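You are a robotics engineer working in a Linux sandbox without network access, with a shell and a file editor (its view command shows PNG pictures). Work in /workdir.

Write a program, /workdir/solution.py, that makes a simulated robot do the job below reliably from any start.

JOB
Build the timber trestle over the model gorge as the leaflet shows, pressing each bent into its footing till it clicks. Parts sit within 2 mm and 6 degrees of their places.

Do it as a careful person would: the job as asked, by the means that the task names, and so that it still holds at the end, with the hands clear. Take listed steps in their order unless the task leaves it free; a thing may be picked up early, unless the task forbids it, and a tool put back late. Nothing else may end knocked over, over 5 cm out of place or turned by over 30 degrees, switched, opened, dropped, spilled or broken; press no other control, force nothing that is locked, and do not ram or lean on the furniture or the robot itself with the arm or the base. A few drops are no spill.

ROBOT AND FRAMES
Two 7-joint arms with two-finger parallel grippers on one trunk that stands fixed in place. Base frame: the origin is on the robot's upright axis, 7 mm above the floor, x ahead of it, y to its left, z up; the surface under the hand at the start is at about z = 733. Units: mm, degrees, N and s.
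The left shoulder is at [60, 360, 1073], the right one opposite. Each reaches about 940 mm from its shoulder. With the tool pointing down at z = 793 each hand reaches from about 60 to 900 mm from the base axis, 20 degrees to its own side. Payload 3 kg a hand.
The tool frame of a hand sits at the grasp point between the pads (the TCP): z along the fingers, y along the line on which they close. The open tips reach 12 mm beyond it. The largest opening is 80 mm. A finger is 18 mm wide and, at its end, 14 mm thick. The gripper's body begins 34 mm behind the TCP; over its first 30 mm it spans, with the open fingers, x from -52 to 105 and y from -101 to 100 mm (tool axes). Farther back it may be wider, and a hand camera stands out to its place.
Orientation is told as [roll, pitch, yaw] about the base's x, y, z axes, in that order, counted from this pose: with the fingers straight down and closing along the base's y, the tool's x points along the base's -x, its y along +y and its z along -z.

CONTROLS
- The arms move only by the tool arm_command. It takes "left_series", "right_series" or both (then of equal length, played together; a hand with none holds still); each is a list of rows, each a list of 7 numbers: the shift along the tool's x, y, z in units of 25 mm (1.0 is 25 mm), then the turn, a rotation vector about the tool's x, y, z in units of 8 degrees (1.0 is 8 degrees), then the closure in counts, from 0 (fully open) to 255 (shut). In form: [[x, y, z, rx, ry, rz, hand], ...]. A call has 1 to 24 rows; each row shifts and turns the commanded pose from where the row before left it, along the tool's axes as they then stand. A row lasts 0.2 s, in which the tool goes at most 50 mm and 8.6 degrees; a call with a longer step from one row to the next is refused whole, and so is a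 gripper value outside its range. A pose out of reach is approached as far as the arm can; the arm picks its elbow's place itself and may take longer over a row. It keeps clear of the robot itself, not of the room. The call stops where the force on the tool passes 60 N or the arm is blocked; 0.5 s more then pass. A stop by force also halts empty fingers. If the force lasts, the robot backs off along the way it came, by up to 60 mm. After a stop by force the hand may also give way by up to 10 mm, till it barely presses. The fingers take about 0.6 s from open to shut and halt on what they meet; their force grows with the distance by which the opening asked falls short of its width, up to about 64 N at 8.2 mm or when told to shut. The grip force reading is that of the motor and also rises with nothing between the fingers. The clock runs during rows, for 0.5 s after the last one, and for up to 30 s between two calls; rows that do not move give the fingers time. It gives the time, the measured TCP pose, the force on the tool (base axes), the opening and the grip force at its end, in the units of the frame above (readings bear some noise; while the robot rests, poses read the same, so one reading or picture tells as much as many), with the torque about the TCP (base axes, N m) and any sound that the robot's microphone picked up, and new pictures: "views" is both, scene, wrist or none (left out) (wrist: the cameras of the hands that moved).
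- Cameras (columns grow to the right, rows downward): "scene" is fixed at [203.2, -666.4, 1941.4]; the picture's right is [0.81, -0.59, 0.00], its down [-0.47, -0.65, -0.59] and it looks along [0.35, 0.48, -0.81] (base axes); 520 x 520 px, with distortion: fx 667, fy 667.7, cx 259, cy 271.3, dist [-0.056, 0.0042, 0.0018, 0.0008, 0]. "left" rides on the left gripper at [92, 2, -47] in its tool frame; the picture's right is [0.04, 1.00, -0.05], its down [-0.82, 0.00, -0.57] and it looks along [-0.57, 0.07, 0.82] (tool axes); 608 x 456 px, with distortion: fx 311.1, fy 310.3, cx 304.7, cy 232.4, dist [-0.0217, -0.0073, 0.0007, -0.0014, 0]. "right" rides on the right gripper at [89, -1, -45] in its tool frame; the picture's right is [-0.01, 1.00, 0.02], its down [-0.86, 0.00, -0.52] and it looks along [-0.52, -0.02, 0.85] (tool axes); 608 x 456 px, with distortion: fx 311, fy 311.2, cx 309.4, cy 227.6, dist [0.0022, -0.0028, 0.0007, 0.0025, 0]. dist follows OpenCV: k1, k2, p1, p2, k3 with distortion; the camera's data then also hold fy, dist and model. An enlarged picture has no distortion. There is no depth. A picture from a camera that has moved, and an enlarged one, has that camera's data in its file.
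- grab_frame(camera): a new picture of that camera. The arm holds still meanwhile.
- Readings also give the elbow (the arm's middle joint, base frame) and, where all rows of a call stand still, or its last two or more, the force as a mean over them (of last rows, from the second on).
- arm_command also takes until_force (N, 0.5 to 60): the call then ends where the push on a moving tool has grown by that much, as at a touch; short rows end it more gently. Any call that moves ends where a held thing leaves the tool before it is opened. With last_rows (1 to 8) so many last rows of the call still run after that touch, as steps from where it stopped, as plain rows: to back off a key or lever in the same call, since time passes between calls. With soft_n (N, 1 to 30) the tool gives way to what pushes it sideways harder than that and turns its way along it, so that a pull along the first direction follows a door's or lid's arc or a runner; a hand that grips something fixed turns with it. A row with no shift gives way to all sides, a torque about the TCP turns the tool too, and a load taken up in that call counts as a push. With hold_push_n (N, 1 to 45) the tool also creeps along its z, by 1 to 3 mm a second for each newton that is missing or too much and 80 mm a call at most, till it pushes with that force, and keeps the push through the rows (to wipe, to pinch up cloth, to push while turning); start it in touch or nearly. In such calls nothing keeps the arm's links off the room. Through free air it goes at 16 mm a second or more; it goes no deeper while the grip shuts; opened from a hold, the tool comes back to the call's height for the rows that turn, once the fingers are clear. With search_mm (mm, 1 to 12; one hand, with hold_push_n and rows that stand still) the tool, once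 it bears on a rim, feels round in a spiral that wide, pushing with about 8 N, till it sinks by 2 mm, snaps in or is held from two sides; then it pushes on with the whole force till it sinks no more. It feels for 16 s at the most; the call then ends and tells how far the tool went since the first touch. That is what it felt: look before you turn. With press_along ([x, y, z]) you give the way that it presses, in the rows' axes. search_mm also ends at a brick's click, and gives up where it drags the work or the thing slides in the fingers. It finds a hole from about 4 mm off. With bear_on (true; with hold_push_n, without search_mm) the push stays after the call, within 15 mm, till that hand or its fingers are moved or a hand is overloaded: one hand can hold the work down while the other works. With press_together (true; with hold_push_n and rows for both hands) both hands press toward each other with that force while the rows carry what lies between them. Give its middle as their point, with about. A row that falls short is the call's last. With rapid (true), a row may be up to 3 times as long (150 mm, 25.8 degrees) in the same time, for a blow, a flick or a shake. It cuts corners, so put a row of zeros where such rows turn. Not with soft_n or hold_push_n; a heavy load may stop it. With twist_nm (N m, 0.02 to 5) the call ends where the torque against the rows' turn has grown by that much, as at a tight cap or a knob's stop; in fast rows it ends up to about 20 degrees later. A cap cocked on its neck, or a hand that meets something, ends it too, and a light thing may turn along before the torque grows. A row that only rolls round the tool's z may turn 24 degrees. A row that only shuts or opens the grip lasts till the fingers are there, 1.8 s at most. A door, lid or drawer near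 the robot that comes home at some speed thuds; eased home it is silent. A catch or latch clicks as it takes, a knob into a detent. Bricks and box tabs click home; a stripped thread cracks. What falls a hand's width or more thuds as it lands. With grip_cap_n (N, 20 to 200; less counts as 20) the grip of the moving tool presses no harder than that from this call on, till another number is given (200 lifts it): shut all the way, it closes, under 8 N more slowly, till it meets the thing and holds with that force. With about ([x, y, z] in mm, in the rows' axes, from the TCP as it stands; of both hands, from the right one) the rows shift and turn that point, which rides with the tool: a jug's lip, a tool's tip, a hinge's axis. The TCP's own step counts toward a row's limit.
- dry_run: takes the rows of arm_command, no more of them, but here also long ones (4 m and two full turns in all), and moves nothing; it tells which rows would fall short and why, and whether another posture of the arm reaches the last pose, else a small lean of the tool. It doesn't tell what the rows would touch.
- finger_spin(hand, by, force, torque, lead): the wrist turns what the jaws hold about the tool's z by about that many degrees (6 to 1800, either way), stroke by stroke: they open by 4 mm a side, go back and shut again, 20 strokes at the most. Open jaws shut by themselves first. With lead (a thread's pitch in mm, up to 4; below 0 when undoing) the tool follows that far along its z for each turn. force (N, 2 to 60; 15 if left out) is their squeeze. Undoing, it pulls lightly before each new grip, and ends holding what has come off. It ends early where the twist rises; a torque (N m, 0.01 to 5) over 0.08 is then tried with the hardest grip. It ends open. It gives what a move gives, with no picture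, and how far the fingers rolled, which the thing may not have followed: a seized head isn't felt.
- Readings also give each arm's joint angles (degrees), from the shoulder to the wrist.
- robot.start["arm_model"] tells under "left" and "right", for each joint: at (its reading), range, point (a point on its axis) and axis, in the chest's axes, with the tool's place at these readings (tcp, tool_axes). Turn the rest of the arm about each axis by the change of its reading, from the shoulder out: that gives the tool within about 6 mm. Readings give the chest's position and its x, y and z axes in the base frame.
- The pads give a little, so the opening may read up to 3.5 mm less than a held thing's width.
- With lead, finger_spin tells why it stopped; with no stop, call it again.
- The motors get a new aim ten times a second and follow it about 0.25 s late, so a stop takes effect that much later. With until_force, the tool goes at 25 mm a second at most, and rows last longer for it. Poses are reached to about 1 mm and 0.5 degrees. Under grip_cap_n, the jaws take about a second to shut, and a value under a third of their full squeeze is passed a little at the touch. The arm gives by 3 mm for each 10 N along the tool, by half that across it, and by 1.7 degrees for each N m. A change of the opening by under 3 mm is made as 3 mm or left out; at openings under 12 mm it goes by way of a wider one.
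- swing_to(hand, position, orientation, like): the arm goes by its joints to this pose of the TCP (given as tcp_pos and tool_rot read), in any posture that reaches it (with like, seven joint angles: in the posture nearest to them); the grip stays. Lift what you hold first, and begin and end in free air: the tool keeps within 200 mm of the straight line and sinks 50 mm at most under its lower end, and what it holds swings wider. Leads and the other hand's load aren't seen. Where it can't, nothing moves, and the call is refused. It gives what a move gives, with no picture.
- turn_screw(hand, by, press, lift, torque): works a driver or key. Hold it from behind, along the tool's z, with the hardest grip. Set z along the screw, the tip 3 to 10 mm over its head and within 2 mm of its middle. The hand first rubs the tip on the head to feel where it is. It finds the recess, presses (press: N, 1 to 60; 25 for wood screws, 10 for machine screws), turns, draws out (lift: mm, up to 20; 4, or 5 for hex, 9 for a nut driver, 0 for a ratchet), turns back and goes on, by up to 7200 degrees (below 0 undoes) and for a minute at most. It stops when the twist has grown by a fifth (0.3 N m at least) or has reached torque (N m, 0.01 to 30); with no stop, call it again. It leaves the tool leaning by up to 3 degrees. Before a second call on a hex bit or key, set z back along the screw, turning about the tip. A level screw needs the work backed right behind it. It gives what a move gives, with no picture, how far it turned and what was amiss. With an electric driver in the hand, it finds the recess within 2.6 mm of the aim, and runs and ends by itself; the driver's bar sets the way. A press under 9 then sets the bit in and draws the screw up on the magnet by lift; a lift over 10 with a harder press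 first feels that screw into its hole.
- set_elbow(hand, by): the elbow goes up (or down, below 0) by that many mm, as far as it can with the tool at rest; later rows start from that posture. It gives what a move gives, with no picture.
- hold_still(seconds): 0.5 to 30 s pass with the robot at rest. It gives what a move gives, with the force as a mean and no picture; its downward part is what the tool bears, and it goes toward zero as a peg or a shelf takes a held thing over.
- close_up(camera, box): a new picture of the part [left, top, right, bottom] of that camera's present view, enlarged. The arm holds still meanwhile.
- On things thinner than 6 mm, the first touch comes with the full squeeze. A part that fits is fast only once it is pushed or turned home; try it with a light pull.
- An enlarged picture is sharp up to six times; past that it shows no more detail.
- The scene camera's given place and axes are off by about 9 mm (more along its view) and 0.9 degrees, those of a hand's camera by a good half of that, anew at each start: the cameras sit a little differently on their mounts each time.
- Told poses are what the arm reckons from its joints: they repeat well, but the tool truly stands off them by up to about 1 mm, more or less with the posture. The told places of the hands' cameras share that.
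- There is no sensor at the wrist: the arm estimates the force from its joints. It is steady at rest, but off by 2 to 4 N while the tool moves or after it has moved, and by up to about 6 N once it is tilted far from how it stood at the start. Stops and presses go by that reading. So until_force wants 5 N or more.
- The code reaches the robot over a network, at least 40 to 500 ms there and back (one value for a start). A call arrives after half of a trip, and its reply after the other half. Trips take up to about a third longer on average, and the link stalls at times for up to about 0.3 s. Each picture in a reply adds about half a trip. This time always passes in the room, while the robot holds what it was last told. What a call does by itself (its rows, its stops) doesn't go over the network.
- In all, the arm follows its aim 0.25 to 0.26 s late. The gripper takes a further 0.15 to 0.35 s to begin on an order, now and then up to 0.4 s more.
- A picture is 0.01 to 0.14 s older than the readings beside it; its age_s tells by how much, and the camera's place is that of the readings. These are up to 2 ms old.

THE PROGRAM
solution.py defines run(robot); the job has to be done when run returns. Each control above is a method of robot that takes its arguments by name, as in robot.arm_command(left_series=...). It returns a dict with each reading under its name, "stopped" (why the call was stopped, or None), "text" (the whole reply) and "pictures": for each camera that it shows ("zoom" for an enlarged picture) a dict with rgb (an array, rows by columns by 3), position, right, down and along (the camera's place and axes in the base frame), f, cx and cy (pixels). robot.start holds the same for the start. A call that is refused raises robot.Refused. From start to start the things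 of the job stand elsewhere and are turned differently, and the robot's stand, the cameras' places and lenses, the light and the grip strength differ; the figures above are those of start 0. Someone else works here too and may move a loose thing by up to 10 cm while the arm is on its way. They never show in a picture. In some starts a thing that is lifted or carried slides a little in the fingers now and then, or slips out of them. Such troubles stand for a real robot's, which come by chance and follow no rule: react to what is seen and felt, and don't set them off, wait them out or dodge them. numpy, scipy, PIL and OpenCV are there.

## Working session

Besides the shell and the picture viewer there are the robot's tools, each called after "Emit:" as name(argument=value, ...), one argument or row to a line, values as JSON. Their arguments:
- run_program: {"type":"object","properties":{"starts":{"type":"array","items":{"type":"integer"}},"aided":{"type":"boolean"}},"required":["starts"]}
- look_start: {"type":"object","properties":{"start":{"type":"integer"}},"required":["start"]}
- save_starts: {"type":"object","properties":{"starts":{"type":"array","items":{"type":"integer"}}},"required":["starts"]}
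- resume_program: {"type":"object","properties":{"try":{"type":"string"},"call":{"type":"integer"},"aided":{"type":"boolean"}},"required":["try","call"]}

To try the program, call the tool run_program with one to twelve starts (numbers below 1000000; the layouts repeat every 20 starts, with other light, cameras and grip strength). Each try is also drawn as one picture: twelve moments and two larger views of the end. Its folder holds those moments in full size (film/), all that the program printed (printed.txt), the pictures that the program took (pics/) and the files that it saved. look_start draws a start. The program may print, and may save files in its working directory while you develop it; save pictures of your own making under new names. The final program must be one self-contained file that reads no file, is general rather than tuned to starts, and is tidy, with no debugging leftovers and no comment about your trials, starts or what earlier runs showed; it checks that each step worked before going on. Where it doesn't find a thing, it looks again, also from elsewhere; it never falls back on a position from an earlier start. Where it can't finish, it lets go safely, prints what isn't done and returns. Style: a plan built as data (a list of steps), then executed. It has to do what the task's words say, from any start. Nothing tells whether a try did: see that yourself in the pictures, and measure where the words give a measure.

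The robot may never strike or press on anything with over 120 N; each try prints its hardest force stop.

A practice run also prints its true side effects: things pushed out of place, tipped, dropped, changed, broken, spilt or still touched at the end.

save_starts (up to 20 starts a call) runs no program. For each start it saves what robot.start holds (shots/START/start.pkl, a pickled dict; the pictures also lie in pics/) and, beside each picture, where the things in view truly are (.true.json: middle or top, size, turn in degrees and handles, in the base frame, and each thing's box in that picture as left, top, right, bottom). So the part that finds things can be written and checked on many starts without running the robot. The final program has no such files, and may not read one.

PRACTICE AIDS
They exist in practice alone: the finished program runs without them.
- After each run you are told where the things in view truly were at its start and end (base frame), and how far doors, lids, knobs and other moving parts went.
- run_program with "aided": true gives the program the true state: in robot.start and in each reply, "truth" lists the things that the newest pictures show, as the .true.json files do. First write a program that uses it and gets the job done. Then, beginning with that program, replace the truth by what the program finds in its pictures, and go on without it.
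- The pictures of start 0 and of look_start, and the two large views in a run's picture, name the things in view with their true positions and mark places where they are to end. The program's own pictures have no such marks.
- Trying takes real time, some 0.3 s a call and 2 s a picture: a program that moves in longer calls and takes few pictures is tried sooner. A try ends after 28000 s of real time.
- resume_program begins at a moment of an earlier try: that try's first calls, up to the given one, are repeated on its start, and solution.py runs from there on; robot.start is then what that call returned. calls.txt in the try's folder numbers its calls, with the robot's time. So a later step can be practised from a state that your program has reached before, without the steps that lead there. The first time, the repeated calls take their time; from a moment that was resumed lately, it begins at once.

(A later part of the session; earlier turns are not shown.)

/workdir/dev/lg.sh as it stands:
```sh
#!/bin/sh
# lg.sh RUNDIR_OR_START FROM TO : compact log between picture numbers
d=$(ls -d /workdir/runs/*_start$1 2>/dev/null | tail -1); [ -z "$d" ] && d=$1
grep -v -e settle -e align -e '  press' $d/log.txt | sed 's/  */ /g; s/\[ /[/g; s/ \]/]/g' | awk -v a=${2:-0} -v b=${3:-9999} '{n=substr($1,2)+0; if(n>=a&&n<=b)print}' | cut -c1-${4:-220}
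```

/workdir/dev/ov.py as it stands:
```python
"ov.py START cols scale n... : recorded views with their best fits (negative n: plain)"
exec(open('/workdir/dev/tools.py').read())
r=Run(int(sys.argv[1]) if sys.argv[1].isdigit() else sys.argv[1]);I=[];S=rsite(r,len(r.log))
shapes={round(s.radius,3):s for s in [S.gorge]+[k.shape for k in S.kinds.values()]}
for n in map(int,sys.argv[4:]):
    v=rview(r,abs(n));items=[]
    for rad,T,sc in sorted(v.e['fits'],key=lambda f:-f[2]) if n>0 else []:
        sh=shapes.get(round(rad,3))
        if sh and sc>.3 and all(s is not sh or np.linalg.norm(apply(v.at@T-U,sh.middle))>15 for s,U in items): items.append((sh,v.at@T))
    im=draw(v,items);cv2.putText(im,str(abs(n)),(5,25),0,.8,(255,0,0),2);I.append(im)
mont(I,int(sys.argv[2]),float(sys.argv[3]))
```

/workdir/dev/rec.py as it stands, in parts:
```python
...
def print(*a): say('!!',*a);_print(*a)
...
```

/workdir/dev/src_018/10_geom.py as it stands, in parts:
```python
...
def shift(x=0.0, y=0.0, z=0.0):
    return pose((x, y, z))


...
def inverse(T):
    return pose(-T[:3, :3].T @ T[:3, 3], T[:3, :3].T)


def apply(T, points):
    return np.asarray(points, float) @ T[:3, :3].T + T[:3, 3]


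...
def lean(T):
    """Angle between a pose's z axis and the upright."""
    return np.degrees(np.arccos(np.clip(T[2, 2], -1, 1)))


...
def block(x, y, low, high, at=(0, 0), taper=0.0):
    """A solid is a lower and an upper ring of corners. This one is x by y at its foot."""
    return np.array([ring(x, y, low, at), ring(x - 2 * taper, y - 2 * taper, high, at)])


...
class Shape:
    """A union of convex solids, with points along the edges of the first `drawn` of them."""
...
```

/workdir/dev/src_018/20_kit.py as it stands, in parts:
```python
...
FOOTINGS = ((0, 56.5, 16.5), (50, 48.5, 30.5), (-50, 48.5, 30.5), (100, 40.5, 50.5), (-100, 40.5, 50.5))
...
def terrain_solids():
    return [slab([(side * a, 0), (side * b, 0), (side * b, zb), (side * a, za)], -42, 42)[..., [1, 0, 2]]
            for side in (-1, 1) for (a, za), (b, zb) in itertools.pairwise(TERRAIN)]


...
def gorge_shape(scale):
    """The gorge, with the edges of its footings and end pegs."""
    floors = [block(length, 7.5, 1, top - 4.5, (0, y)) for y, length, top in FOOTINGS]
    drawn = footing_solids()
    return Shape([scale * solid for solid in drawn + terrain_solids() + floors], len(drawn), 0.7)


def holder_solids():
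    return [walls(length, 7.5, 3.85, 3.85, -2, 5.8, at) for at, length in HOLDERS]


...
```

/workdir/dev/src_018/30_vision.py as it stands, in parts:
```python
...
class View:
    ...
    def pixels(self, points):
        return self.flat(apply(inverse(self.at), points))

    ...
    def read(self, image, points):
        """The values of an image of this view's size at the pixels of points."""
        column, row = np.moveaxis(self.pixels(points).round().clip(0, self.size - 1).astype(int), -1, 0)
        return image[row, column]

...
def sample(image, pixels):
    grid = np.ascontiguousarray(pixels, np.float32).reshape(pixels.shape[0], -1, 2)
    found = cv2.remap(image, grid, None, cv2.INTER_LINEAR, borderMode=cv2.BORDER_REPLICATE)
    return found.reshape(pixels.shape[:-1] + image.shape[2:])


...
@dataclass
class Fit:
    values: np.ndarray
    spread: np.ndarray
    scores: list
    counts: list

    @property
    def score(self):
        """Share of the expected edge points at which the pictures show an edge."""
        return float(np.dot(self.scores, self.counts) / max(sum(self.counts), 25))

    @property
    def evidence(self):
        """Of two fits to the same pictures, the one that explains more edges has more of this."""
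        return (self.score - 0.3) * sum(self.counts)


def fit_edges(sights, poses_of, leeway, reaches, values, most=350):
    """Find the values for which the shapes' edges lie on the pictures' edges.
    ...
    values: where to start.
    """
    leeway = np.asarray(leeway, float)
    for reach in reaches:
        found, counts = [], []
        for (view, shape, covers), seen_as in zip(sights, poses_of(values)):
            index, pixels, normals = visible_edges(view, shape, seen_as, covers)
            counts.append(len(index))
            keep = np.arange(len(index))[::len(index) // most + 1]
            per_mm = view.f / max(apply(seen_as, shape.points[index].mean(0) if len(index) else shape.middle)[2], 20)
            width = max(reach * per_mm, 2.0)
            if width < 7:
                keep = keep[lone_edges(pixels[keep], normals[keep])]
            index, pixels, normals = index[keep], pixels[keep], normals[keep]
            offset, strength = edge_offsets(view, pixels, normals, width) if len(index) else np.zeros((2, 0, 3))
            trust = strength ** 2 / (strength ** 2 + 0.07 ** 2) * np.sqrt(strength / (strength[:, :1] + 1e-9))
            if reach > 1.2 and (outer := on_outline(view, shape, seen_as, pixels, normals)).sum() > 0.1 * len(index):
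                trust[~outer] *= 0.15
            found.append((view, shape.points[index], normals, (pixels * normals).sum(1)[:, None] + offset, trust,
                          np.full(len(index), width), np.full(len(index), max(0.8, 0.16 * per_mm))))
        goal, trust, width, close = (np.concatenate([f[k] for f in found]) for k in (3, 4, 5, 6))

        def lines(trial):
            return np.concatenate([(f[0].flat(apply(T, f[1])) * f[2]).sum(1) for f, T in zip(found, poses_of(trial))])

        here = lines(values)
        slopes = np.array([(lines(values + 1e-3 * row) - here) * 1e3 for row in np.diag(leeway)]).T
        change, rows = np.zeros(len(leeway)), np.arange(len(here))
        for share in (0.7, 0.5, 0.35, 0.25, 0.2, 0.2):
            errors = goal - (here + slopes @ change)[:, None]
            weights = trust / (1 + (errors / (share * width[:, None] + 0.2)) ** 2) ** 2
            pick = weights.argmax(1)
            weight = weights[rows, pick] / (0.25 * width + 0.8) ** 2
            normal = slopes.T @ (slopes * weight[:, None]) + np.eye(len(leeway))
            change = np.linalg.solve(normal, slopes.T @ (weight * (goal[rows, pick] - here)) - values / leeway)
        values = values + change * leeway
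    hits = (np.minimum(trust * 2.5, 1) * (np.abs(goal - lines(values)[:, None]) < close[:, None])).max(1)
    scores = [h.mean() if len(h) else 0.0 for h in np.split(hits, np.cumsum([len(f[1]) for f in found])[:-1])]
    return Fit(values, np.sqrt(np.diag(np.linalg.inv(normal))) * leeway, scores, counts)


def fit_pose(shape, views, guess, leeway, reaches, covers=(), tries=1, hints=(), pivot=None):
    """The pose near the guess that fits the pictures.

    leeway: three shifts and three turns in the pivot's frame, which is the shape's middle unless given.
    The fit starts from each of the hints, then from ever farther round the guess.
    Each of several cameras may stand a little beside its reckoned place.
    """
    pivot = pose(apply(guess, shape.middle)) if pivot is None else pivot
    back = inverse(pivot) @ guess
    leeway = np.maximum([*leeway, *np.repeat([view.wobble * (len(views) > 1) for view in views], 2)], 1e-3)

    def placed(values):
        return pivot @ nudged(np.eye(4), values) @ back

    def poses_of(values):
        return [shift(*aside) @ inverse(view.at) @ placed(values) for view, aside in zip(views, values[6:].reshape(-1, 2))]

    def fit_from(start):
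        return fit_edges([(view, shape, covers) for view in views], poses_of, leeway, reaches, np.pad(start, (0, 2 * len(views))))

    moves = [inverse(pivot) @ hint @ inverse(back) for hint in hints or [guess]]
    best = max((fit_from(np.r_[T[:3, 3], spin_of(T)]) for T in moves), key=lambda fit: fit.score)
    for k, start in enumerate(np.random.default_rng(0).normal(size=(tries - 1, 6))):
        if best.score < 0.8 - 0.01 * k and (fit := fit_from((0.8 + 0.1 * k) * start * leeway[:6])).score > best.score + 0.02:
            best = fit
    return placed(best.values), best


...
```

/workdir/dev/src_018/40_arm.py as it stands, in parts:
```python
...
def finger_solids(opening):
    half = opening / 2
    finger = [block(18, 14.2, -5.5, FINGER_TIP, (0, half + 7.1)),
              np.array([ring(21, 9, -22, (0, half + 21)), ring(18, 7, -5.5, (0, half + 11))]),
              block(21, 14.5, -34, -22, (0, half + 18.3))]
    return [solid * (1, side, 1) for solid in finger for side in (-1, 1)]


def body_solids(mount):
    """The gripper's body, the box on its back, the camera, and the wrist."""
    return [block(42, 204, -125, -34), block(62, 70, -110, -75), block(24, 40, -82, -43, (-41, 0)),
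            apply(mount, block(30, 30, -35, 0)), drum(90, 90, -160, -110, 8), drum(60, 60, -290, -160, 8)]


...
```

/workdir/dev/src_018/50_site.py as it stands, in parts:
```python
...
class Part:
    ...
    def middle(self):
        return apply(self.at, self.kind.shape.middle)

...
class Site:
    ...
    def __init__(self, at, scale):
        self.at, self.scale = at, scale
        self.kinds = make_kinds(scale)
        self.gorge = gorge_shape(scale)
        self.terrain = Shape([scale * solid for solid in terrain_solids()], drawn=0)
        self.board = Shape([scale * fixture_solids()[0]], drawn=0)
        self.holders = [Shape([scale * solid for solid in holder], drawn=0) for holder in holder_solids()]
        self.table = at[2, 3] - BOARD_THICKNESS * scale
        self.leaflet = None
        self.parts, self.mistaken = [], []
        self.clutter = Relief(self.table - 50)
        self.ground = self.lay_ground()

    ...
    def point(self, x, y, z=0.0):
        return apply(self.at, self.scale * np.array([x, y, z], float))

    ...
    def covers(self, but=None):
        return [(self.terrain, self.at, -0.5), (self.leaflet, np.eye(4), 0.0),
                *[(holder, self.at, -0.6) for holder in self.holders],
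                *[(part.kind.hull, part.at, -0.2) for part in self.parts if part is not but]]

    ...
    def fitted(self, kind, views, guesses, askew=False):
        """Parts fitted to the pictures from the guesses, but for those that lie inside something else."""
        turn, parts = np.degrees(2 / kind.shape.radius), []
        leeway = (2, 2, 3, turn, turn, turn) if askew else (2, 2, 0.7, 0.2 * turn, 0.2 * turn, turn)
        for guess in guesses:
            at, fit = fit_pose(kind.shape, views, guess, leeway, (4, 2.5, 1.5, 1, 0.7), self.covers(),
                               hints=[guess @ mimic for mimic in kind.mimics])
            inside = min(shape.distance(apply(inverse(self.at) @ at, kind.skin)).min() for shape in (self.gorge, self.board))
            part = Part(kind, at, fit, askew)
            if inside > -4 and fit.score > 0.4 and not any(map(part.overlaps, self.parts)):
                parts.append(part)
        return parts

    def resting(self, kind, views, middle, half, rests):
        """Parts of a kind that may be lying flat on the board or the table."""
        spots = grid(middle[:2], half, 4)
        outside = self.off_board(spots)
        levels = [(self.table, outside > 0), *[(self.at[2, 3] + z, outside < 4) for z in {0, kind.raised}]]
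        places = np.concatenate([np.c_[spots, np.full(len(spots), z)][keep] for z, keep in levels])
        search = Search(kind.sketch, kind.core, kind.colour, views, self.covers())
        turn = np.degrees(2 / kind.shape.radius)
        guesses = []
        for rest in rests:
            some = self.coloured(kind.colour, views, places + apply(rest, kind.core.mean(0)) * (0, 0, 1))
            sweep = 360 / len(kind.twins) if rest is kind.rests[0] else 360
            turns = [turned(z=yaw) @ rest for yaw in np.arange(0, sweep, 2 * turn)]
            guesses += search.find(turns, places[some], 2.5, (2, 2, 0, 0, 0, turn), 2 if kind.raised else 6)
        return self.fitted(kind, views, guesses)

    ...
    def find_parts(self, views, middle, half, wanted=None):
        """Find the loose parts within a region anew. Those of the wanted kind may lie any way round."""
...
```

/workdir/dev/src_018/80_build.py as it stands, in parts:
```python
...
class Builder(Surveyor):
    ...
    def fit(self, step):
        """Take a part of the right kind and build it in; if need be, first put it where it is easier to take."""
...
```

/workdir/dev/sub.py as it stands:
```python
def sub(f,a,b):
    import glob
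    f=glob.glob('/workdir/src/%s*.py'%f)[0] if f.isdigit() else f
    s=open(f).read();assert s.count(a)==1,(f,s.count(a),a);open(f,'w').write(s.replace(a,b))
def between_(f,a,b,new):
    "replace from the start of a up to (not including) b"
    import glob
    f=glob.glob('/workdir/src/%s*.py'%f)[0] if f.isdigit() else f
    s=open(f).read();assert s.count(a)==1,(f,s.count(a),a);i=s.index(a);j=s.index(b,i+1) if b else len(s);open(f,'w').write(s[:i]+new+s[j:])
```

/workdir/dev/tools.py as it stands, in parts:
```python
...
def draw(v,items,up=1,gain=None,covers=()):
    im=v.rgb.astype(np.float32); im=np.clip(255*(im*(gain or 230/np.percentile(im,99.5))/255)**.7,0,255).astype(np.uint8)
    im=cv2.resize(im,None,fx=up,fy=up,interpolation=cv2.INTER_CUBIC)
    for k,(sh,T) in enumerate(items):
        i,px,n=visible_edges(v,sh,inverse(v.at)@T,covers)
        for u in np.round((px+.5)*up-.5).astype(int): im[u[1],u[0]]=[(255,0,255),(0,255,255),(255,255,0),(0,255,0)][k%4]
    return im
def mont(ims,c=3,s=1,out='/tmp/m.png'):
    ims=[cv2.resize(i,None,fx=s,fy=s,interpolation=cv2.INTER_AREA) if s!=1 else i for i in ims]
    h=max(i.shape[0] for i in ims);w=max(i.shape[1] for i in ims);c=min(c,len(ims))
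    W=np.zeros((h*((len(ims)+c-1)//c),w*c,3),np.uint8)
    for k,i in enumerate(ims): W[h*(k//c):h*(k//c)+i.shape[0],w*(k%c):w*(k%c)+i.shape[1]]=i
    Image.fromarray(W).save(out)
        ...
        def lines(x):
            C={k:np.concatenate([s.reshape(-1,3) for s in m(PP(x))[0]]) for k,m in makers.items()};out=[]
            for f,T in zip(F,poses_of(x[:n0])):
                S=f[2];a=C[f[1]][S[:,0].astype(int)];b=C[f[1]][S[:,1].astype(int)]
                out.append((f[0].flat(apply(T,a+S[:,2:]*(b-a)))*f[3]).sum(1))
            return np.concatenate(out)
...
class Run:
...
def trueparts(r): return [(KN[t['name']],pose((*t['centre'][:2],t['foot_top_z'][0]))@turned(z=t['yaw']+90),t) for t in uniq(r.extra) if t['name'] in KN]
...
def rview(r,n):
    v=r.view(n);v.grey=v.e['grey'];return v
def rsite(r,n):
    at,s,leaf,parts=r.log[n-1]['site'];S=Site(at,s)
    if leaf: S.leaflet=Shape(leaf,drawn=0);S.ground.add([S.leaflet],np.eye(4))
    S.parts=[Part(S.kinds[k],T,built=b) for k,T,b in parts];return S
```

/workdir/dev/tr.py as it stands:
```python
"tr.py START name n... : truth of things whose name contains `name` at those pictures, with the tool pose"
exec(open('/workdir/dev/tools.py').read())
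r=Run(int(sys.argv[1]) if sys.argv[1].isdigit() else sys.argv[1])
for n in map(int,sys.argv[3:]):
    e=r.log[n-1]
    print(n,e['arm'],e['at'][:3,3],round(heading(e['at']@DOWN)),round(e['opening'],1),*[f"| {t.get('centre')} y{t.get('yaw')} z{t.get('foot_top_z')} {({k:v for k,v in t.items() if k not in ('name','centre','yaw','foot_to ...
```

View /tmp/m.png

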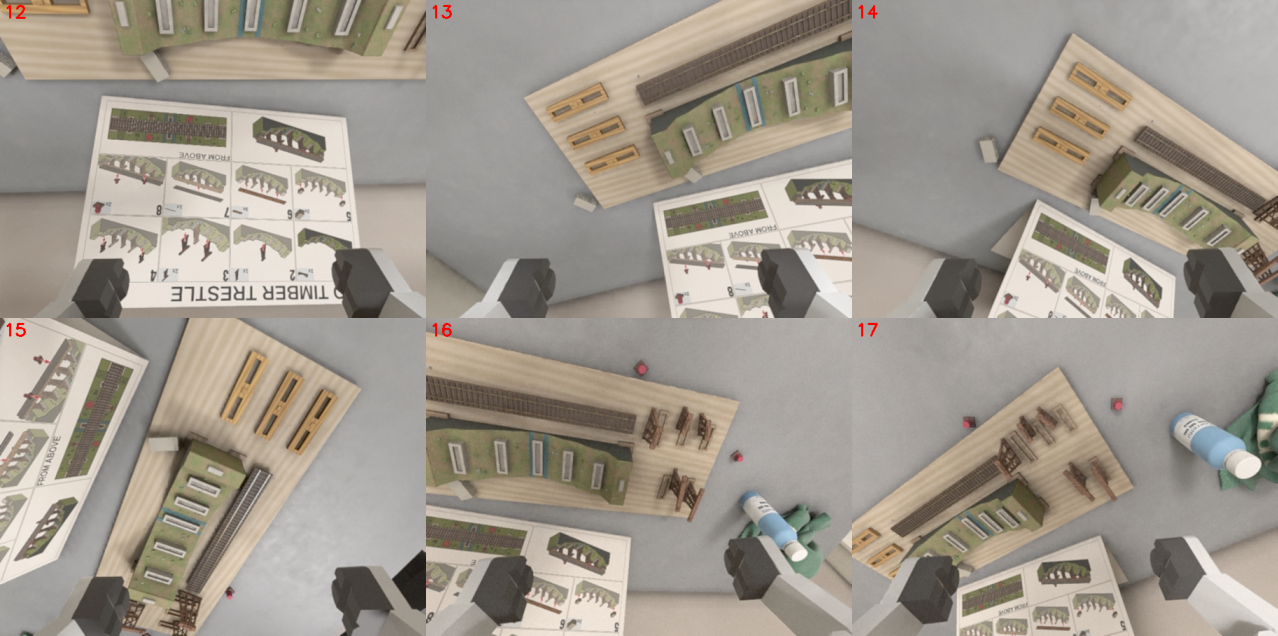

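```bash
cd /workdir && python3 - <<'EOF'
exec(open('dev/sub.py').read())
sub('20','''def holder_solids():''','''def gorge_bulk(scale):
    """The gorge with its slots filled in."""
    filled = [block(length + 7.7, 15.2, 1, top, (0, y)) for y, length, top in FOOTINGS]
    return Shape([scale * solid for solid in terrain_solids() + filled], drawn=0)


def holder_solids():''')
sub('50','''        self.gorge = gorge_shape(scale)
        self.terrain = Shape([scale * solid for solid in terrain_solids()], drawn=0)
''','''        self.gorge, self.bulk = gorge_shape(scale), gorge_bulk(scale)
''')
sub('50','[(self.terrain, self.at, -0.5)','[(self.bulk, self.at, -0.5)')
sub('50','for shape in (self.gorge, self.board))','for shape in (self.bulk, self.board))')
sub('50','''        places = np.concatenate([np.c_[spots, np.full(len(spots), z)][keep] for z, keep in levels])
''','''        levels = [np.c_[spots, np.full(len(spots), z)][keep] for z, keep in levels if keep.any()]
''')
sub('50','''        for rest in rests:
            some = self.coloured''','''        for rest, places in itertools.product(rests, levels if kind.raised else [np.concatenate(levels)]):
            some = self.coloured''')
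EOF
grep -n "terrain" src/*.py | head; cat > dev/t20.py <<'EOF'
"offline first survey of recorded full runs"
exec(open('/workdir/dev/tools.py').read())
import time
for a in sys.argv[1:]:
    r=Run(int(a) if a.isdigit() else a)
    n0=next(n for n,e in enumerate(r.log,1) if e['site'] and e['site'][2]);site=rsite(r,n0);V=[rview(r,n) for n in range(n0,n0+6)];t0=time.time()
    r.extra=[t for n in range(n0-1,n0+6) for t in r.log[n-1]['truth']];TP=trueparts(r)
    site.find_parts(V,site.point(-20,0),(380,580))
    bad=[(n,t['centre'],t['tilt']) for n,T,t in TP if min([np.linalg.norm(p.middle-t['centre']) for p in site.parts if p.kind.name==n]+[999])>4]
    print(a,f'{time.time()-t0:.0f}s',len(site.parts),len(TP),' '.join(f'{p.kind.name[:2]}{p.fit.score:.2f}'+(f'L{lean(p.at):.0f}' if lean(p.at)>8 else '') for p in site.parts),bad,flush=True)
EOF
python3 dev/t20.py 0 2 5 7
```

```text
src/20_kit.py:32:def terrain_solids():
src/20_kit.py:47:    return Shape([scale * solid for solid in drawn + terrain_solids() + floors], len(drawn), 0.7)
src/20_kit.py:53:    return Shape([scale * solid for solid in terrain_solids() + filled], drawn=0)
0 21s 13 13 tr0.90 st0.83 st0.79 st0.85 me0.70 ta0.56 me0.64 sh0.77 sh0.75 pl0.71 pl0.56 ab0.78 ab0.70 []
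2 18s 12 13 tr0.84 st0.84 st0.83 st0.83 me0.79 ta0.70 me0.76 sh0.69 pl0.76 pl0.65 ab0.86 ab0.83 [('short bent', [595.0, 275.0, 777.0], 0)]
5 20s 13 13 tr0.91 st0.82 st0.79 st0.82 ta0.66 me0.73 me0.71 sh0.67 sh0.67 pl0.71 pl0.67 ab0.81 ab0.75 []
7 22s 13 13 tr0.87 st0.81 st0.80 st0.83 me0.81 me0.68 ta0.55 sh0.69 sh0.64 pl0.61 pl0.72 ab0.71 ab0.67 [('track', [658.0, 27.0, 766.0], 0)]
```

```bash
cd /workdir && cat > /tmp/a.py <<'EOF'
exec(open('/workdir/dev/tools.py').read())
I=[]
for st,ns in ((7,range(13,19)),(2,(19,20,21)),(2,(25,26,27))):
    r=Run(st);site=rsite(r,13);V=[rview(r,n) for n in ns];k=site.kinds['track']
    print([t for t in r.truth if 'track' in t['name']][:1])
    P=site.resting(k,V,site.point(-80,0),(100,100),k.rests[:1])
    for p in P: print(p.middle,round(lean(p.at),2),round(p.fit.score,2),np.round(p.fit.scores,2),p.fit.counts,round(p.fit.evidence))
    if st==2 and not I:
        a=max([p for p in P if p.middle[2]>762],key=lambda p:p.fit.score);b=max([p for p in P if p.middle[2]<762],key=lambda p:p.fit.score)
        I=[draw(v,[(k.shape,p.at)],2) for v in V[:2] for p in (a,b)]
mont(I,2,.75)
EOF
python3 /tmp/a.py
```

```text
[{'name': 'bridge track', 'centre': [658.0, 27.0, 766.0], 'size': [278.0, 31.0, 8.0], 'yaw': -84.0, 'tilt': 0, 'foot_top_z': [762.0, 770.0]}]
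[660.24  30.41 757.63] 0.06 0.87 [0.84 0.98 0.94 0.59 0.91 0.91] [708, 930, 930, 876, 930, 930] 3001
[659.47  37.14 757.78] 0.02 0.86 [0.81 0.98 0.89 0.7  0.9  0.85] [691, 930, 930, 910, 930, 930] 2966
[657.66  30.23 765.62] 0.01 0.85 [0.8  0.94 0.7  0.91 0.81 0.94] [693, 930, 930, 785, 930, 930] 2863
[657.58  30.73 765.68] 0.01 0.84 [0.8  0.96 0.7  0.92 0.83 0.8 ] [691, 930, 930, 782, 930, 931] 2782
[{'name': 'bridge track', 'centre': [581.0, -6.0, 769.0], 'size': [295.0, 33.0, 8.0], 'yaw': -93.0, 'tilt': 0, 'foot_top_z': [764.0, 773.0]}]
[583.36  -9.47 758.69] 0.04 0.75 [0.8  0.88 0.58] [885, 875, 930] 1208
[583.38  -9.45 758.65] 0.05 0.77 [0.8  0.84 0.67] [885, 875, 930] 1266
[580.6  -11.69 766.3 ] 0.0 0.8 [0.87 0.8  0.74] [885, 875, 889] 1329
[580.78  -8.49 766.51] 0.01 0.72 [0.71 0.79 0.66] [885, 870, 889] 1106
[{'name': 'bridge track', 'centre': [581.0, -6.0, 769.0], 'size': [295.0, 33.0, 8.0], 'yaw': -93.0, 'tilt': 0, 'foot_top_z': [764.0, 773.0]}]
[583.2   -9.89 758.77] 0.01 0.72 [0.84 0.67 0.64] [884, 787, 928] 1087
[583.24  -8.46 759.12] 0.02 0.69 [0.7  0.78 0.62] [884, 799, 928] 1026
[581.04  -6.54 766.65] 0.02 0.82 [0.79 0.94 0.74] [885, 813, 930] 1362
[580.88 -12.35 766.02] 0.04 0.72 [0.7  0.95 0.55] [885, 763, 930] 1077
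```

View /tmp/m.png

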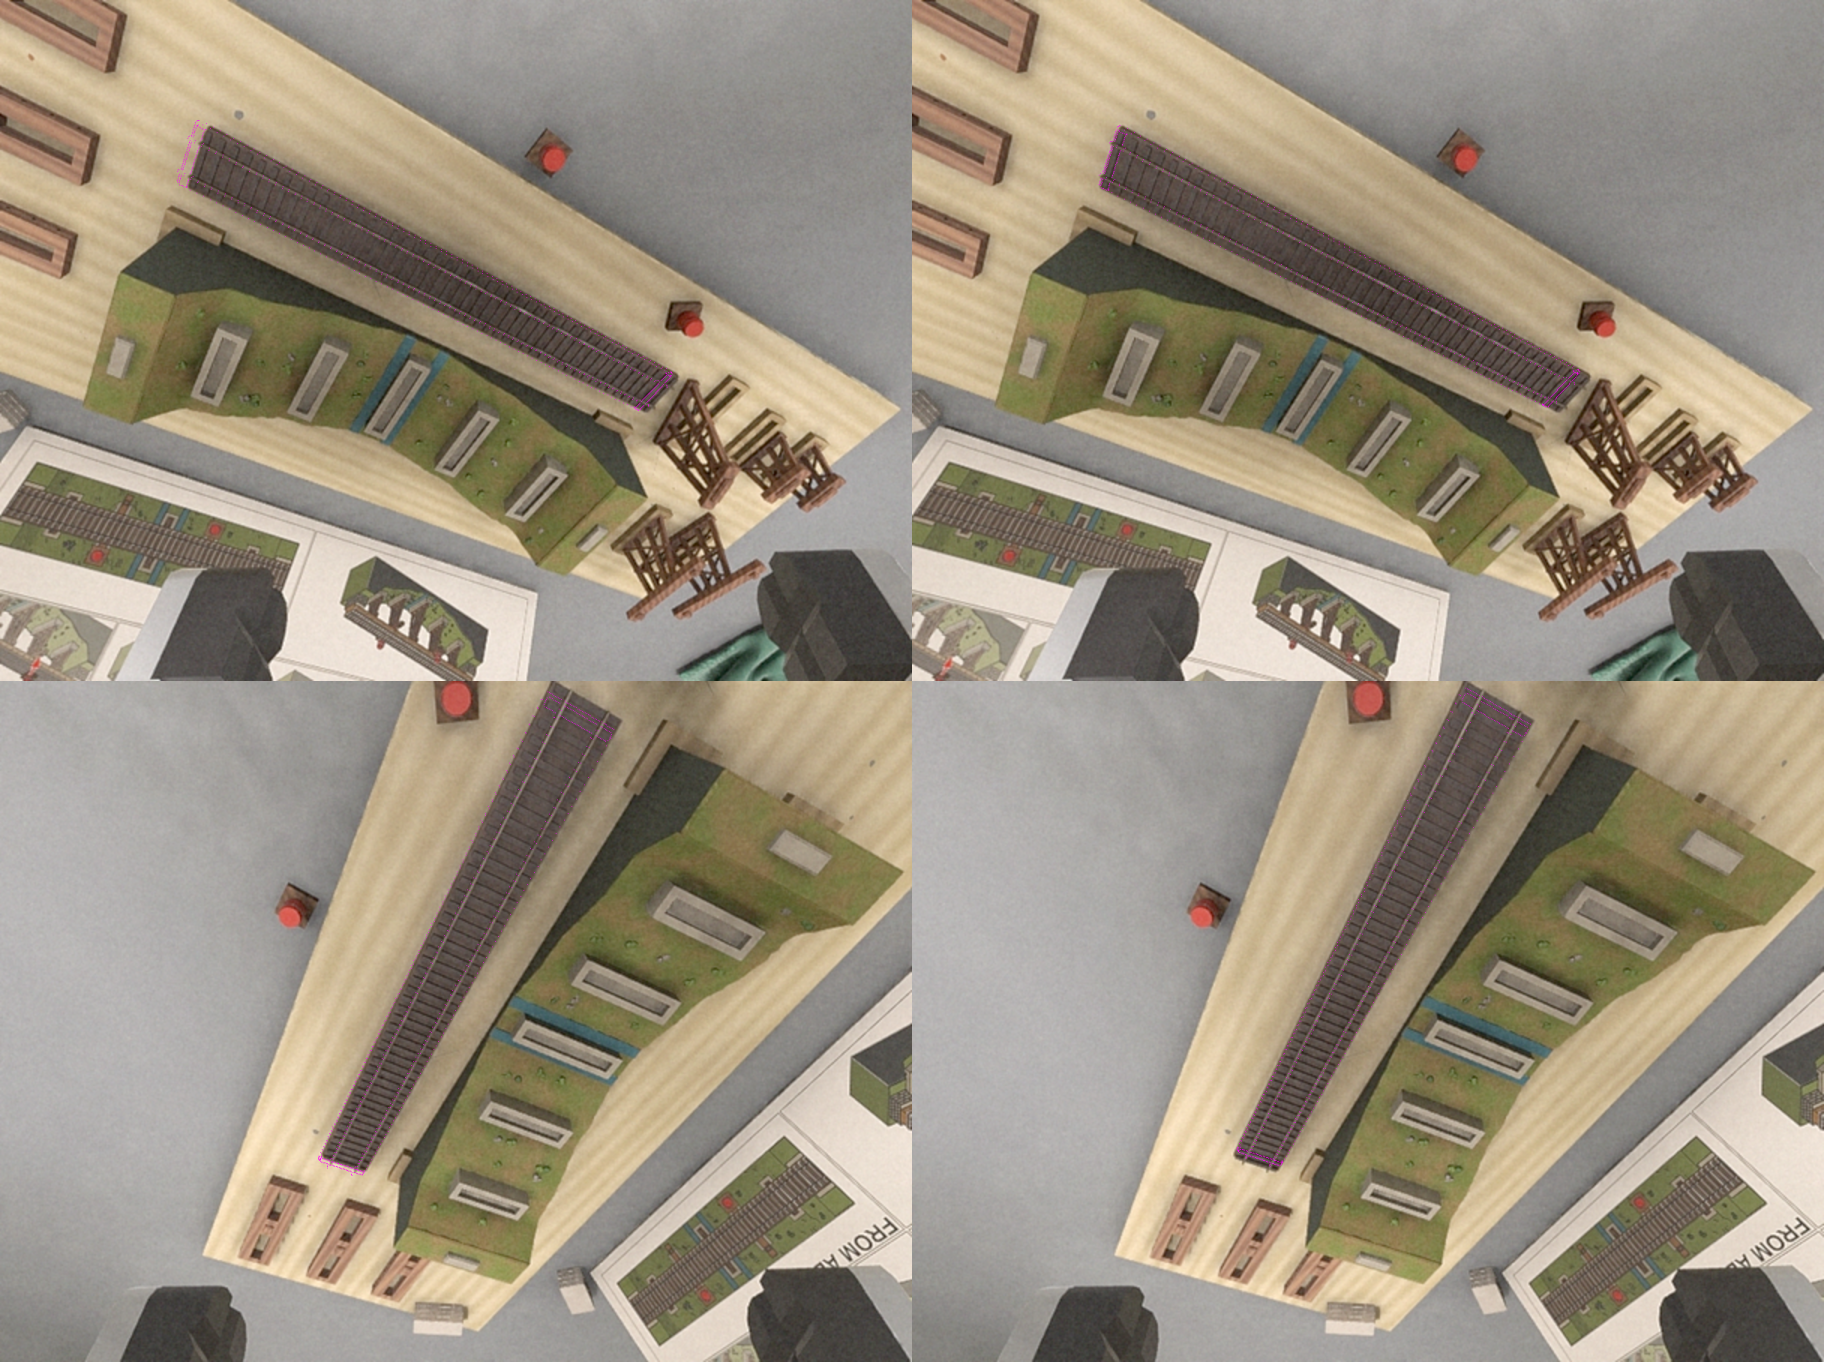

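```bash
cd /workdir && cat > /tmp/a.py <<'EOF'
exec(open('/workdir/dev/tools.py').read())
I=[]
for st,n in ((0,132),(0,133),(2,204),(2,205)):
    r=Run(st);site=rsite(r,n);v=rview(r,n)
    X,Y=np.meshgrid(np.arange(-130,-30,.33),np.arange(-170,170,.33),indexing='ij')
    P=apply(site.at,site.scale*np.stack([X,Y,np.full_like(X,8)],-1))
    im=sample(v.rgb,v.pixels(P)).copy()
    for y in range(-150,151,50): cv2.putText(im,str(y),(int((y+170)/.33),12),0,.4,(255,0,0));im[:20,int((y+170)/.33)]=(255,0,0)
    for x in range(-120,-30,20): cv2.putText(im,str(x),(2,int((x+130)/.33)),0,.4,(255,0,0));im[int((x+130)/.33),:40]=(255,0,0)
    I.append(im)
mont(I[:3],1,1)
EOF
python3 /tmp/a.py
```

```text
(no output)
```

View /tmp/m.png

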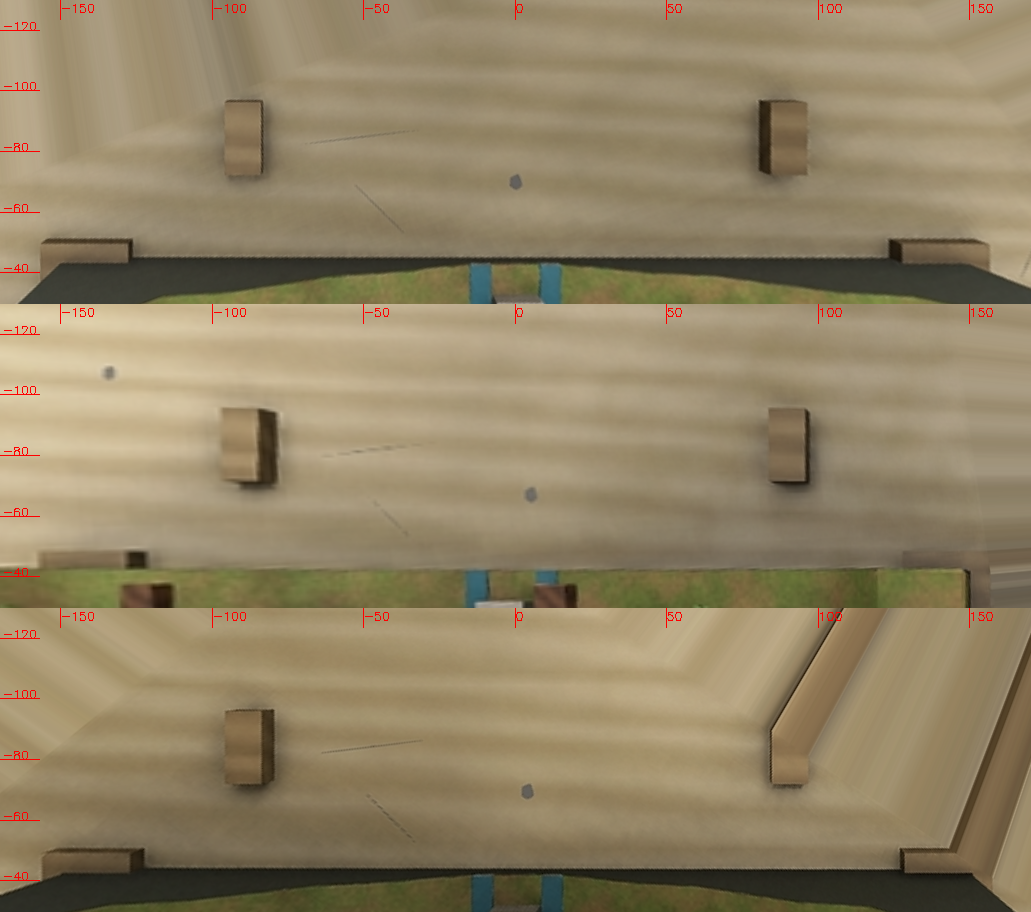

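```bash
cd /workdir; cat > /tmp/a.py <<'EOF'
exec(open('/workdir/dev/tools.py').read())
for st in (0,2,5):
    r=Run(st);site=rsite(r,13);k=site.kinds['track']
    for n,e in enumerate(r.log,1):
        F=[(T,s) for rad,T,s in e['fits'] if abs(rad-k.shape.radius)<1e-6]
        if n>100 and len(F)>=5 and e['opening']<70 or (n>100 and len(F)>=5 and e['at'][2,3]<940):
            print(st,n,' '.join(f"{(inverse(F[0][0])@T)[1,3]:.1f}:{s:.2f}" for T,s in F[:5]))
EOF
python3 /tmp/a.py;  python3 dev/ov.py 0 3 0.7 144 145 146 150 151 152
```

```text
0 140 0.0:0.65 -7.2:0.59 4.4:0.60 -9.6:0.59 10.5:0.53
0 143 0.0:0.66 -3.4:0.64 4.1:0.61 -7.9:0.56 10.1:0.55
0 146 0.0:0.69 -4.6:0.61 5.9:0.54 -8.8:0.59 8.7:0.52
0 149 0.0:0.58 -4.6:0.57 5.8:0.46 -10.2:0.53 7.4:0.46
0 152 0.0:0.69 -4.1:0.60 4.1:0.64 -5.5:0.66 2.9:0.63
0 179 0.0:0.80 -3.0:0.72 4.6:0.68 -5.8:0.59 3.0:0.67
2 162 0.0:0.62 -5.2:0.55 5.1:0.58 -10.9:0.55 10.6:0.45
2 165 0.0:0.59 -5.2:0.56 5.1:0.44 -10.9:0.57 9.7:0.37
2 168 0.0:0.52 -5.4:0.42 5.1:0.46 -11.0:0.50 9.8:0.35
2 171 0.0:0.63 -5.0:0.58 4.6:0.51 -0.0:0.63 5.1:0.44
2 234 0.0:0.73 -4.8:0.58 2.8:0.70 -7.1:0.53 6.0:0.60
5 133 0.0:0.70 -0.0:0.70 0.0:0.71 0.0:0.70 0.0:0.70
5 136 0.0:0.72 0.0:0.72 -0.0:0.72 0.0:0.72 0.0:0.72
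5 139 0.0:0.72 -0.0:0.72 -0.0:0.72 -0.0:0.72 -0.0:0.72
5 142 0.0:0.76 0.2:0.76 1.9:0.49 0.1:0.77 1.3:0.55
5 169 0.0:0.71 -3.0:0.66 4.6:0.69 -4.8:0.56 7.0:0.58
```

View /tmp/m.png

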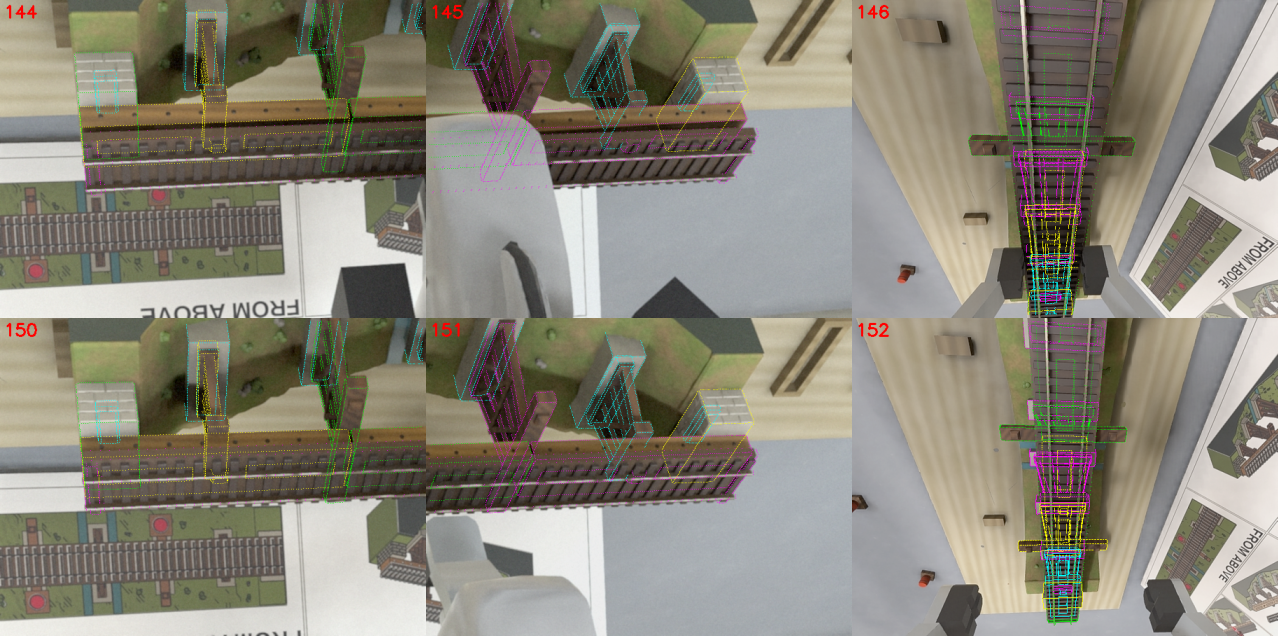

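```bash
cd /workdir && python3 - <<'EOF'
exec(open('dev/sub.py').read())
sub('30','''class Fit:
    values: np.ndarray
    spread: np.ndarray
    scores: list
    counts: list
''','''class Fit:
    """scores, counts: picture by picture; contrast: the summed steps in tone along all but very long edges."""
    values: np.ndarray
    scores: list
    counts: list
    contrast: float
''')
sub('30','''                          np.full(len(index), width), np.full(len(index), max(0.8, 0.16 * per_mm))))
        goal, trust, width, close = (np.concatenate([f[k] for f in found]) for k in (3, 4, 5, 6))
''','''                          np.full(len(index), width), np.full(len(index), max(0.8, 0.16 * per_mm)),
                          stride * strength.clip(0, 0.7) * (shape.lengths[index, None] < 120)))
        goal, trust, width, close, steps = (np.concatenate([f[k] for f in found]) for k in range(3, 8))
''')
sub('30','''            keep = np.arange(len(index))[::len(index) // most + 1]
''','''            stride = len(index) // most + 1
            keep = np.arange(0, len(index), stride)
''')
between_('30','    hits = (np.minimum(trust','def fit_pose','''    met = np.abs(goal - lines(values)[:, None]) / close[:, None]
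    hits = (np.minimum(trust * 2.5, 1) * (met < 1)).max(1)
    scores = [h.mean() if len(h) else 0.0 for h in np.split(hits, np.cumsum([len(f[1]) for f in found])[:-1])]
    return Fit(values, scores, counts, (steps * (met < 2.5)).max(1).sum())


''')
EOF
grep -n "spread" src/*.py; cat > /tmp/a.py <<'EOF'
exec(open('/workdir/dev/tools.py').read())
for st in (0,2,5):
    r=Run(st);site=rsite(r,13);k=site.kinds['track']
    get=lambda n:[(T,s) for rad,T,s in r.log[n-1]['fits'] if abs(rad-k.shape.radius)<1e-6]
    for n,e in enumerate(r.log,1):
        F=get(n)
        if n>100 and len(F)>=5 and e['opening']<70 or (n>100 and len(F)>=5 and e['at'][2,3]<940):
            V=[rview(r,m) for m in (n-2,n-1,n)];out=[]
            hand=Shape(finger_solids(e['opening'])+body_solids(inverse(e['at'])@e['told']),drawn=0)
            for v in V[:2]: v.covers.append((hand,e['at'],1.5))
            for j in range(5):
                f=fit_edges([(v,k.shape,()) for v in V],lambda x:[shift(x[0])@get(m)[j][0] for m in (n-2,n-1,n)],[1e-3],[.5],np.zeros(1))
                out.append(f"{(inverse(F[0][0])@F[j][0])[1,3]:.1f}:{f.score:.2f}:{f.contrast:.0f}")
            print(st,n,*out)
EOF
python3 /tmp/a.py
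```

```text
0 140 0.0:0.64:56 -7.2:0.59:44 4.4:0.60:26 -9.6:0.60:38 10.5:0.53:11
0 143 0.0:0.66:62 -3.4:0.64:30 4.1:0.60:32 -7.9:0.56:25 10.1:0.55:9
0 146 0.0:0.69:59 -4.6:0.62:34 5.9:0.54:13 -8.8:0.59:24 8.7:0.52:12
0 149 0.0:0.58:62 -4.6:0.57:32 5.8:0.46:7 -10.2:0.53:14 7.4:0.47:10
0 152 0.0:0.70:64 -4.1:0.61:16 4.1:0.61:14 -5.5:0.65:29 2.9:0.64:31
0 179 0.0:0.77:120 -3.0:0.72:100 4.6:0.66:60 -5.8:0.57:66 3.0:0.67:78
2 162 0.0:0.61:46 -5.2:0.56:17 5.1:0.57:33 -10.9:0.55:16 10.6:0.43:23
2 165 0.0:0.58:50 -5.2:0.56:17 5.1:0.44:36 -10.9:0.53:16 9.7:0.37:23
2 168 0.0:0.51:44 -5.4:0.50:19 5.1:0.47:36 -11.0:0.51:15 9.8:0.35:21
2 171 0.0:0.62:43 -5.0:0.58:20 4.6:0.50:22 -0.0:0.62:43 5.1:0.43:40
2 234 0.0:0.73:129 -4.8:0.59:67 2.8:0.73:109 -7.1:0.53:86 6.0:0.63:64
5 133 0.0:0.70:0 -0.0:0.70:0 0.0:0.71:0 0.0:0.70:0 0.0:0.70:0
5 136 0.0:0.70:0 0.0:0.71:0 -0.0:0.72:0 0.0:0.71:0 0.0:0.70:0
5 139 0.0:0.72:0 -0.0:0.71:0 -0.0:0.72:0 -0.0:0.72:0 -0.0:0.71:0
5 142 0.0:0.75:47 0.2:0.76:47 1.9:0.50:40 0.1:0.77:47 1.3:0.54:35
5 169 0.0:0.76:117 -3.0:0.70:106 4.6:0.66:78 -4.8:0.58:70 7.0:0.58:91
```

```bash
cd /workdir && dev/lg.sh 5 126 142 200; python3 dev/ov.py 5 3 0.6 -131 -132 -133 -140 -141 -142; cp /tmp/m.png /tmp/m1.png;  python3 dev/ov.py 2 3 0.6 -166 -167 -168; python3 -c "
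from PIL import Image
a,b=Image.open('/tmp/m1.png'),Image.open('/tmp/m.png');c=Image.new('RGB',(a.width,a.height+b.height));c.paste(a,(0,0));c.paste(b,(0,a.height));c.save('/tmp/m.png')"
```

```text
[126 814] CHECK [0.32 0.2 0.37 0.22 -0.06 -0.07] [0.85 0.91] [0.4 0.57]
[126 814] STEP fit the track in the middle
[129 827] found track[514, -4, 738]L0:0.83 platf[589, 9, 757]L0:0.83 platf[596, 131, 757]L0:0.77
[129 831] GRASP track left 9 from [514. -4. 738.] 0 [-0. -0. -96.] [-0. 0. -96.] 32 12 to [722. 23. 838.] 0
[130 835] pregrasp 50 [0.07 -0.05 -0.06 0. 0. -0.04] 0.86
[130 839] closed [-0.27 -0.76 -0.32] 31.2 32.3 [0.9 -0.3 1.2]
[130 845] ** MOVE right stopped in row 5 (right hand): the arm was blocked; the commanded pose is now the measured one [386.4 -428.6 1076.2] [577.84 -191.89 1075.18] [26.77 -14.64 50.54] [2.1 -1. 0.7]
[130 845] watcher [-175.1 -319.04 330.26] [26.77 -14.64 50.54]
[133 850] in hand [0.01 0.83 -0.39 0.35 0.27 -0.16] [0.34 0.89 0.76] [91, 89, 330] off [-0. -0.55 26.04] [0.62 0.47 0.2]
[136 859] in hand [0. 0.73 -0.37 0.23 0.14 -0.05] [0.51 0.83 0.75] [96, 95, 327] off [0.1 -0.56 4.18] [0.03 0.26 -0.4]
[136 864] touch [0.82 0.55 0.85] [0.24 -0.1 0.03] [0.7 -0.2 1.5] 0
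[136 869] again [0.32 -0.55 0.75] [0.28 0.2 0.13] [1.1 -0.1 0.1] 0
[139 876] in hand [-0. 0.63 -0.14 0.17 0.2 0.01] [0.61 0.86 0.72] [95, 88, 330] off [0.12 -0.7 0.57] [0.1 -0.04 -0.01]
[142 887] CHECK [0.33 0.12 -0.04 0.12 -0.1 0.12] [0.68 0.87 0.81] [0.36 0.32]
[142 887] STEP fit the platform on the left
```

View /tmp/m.png

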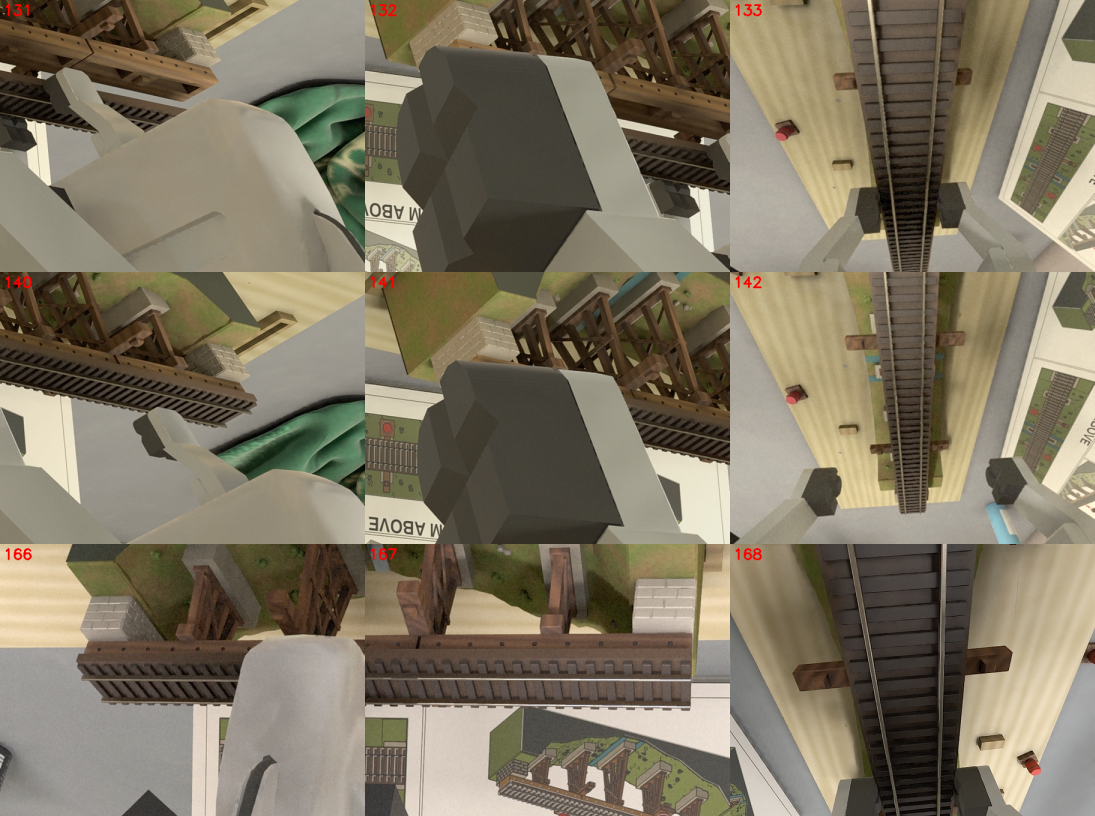

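```bash
cd /workdir && python3 - <<'EOF'
exec(open('dev/sub.py').read())
sub('30','stride * strength.clip(0, 0.7) * ','stride * strength.clip(0, 1) ** 3 * ')
EOF
python3 /tmp/a.py | sed 's/:0\.[0-9]*:/:/g'; grep -n -i -m3 blocked runs/018_start5/calls.txt | cut -c1-400; sed -n 520,522p runs/018_start5/calls.txt | cut -c1-300
```

```text
0 140 0.0:21 -7.2:22 4.4:9 -9.6:16 10.5:1
0 143 0.0:31 -3.4:16 4.1:10 -7.9:13 10.1:0
0 146 0.0:39 -4.6:22 5.9:1 -8.8:12 8.7:1
0 149 0.0:46 -4.6:24 5.8:0 -10.2:7 7.4:0
0 152 0.0:46 -4.1:9 4.1:2 -5.5:14 2.9:8
0 179 0.0:88 -3.0:72 4.6:51 -5.8:57 3.0:63
2 162 0.0:30 -5.2:2 5.1:23 -10.9:2 10.6:15
2 165 0.0:32 -5.2:3 5.1:33 -10.9:2 9.7:13
2 168 0.0:36 -5.4:3 5.1:30 -11.0:1 9.8:14
2 171 0.0:25 -5.0:3 4.6:10 -0.0:24 5.1:28
2 234 0.0:123 -4.8:60 2.8:100 -7.1:78 6.0:80
5 133 0.0:0 -0.0:0 0.0:0 0.0:0 0.0:0
5 136 0.0:0 0.0:0 -0.0:0 0.0:0 0.0:0
5 139 0.0:0 -0.0:0 -0.0:0 -0.0:0 -0.0:0
5 142 0.0:38 0.2:38 1.9:48 0.1:38 1.3:42
5 169 0.0:108 -3.0:75 4.6:69 -4.8:61 7.0:74
520 917.0 s close_up
521 917.2 s close_up
522 921.8 s arm_command
```

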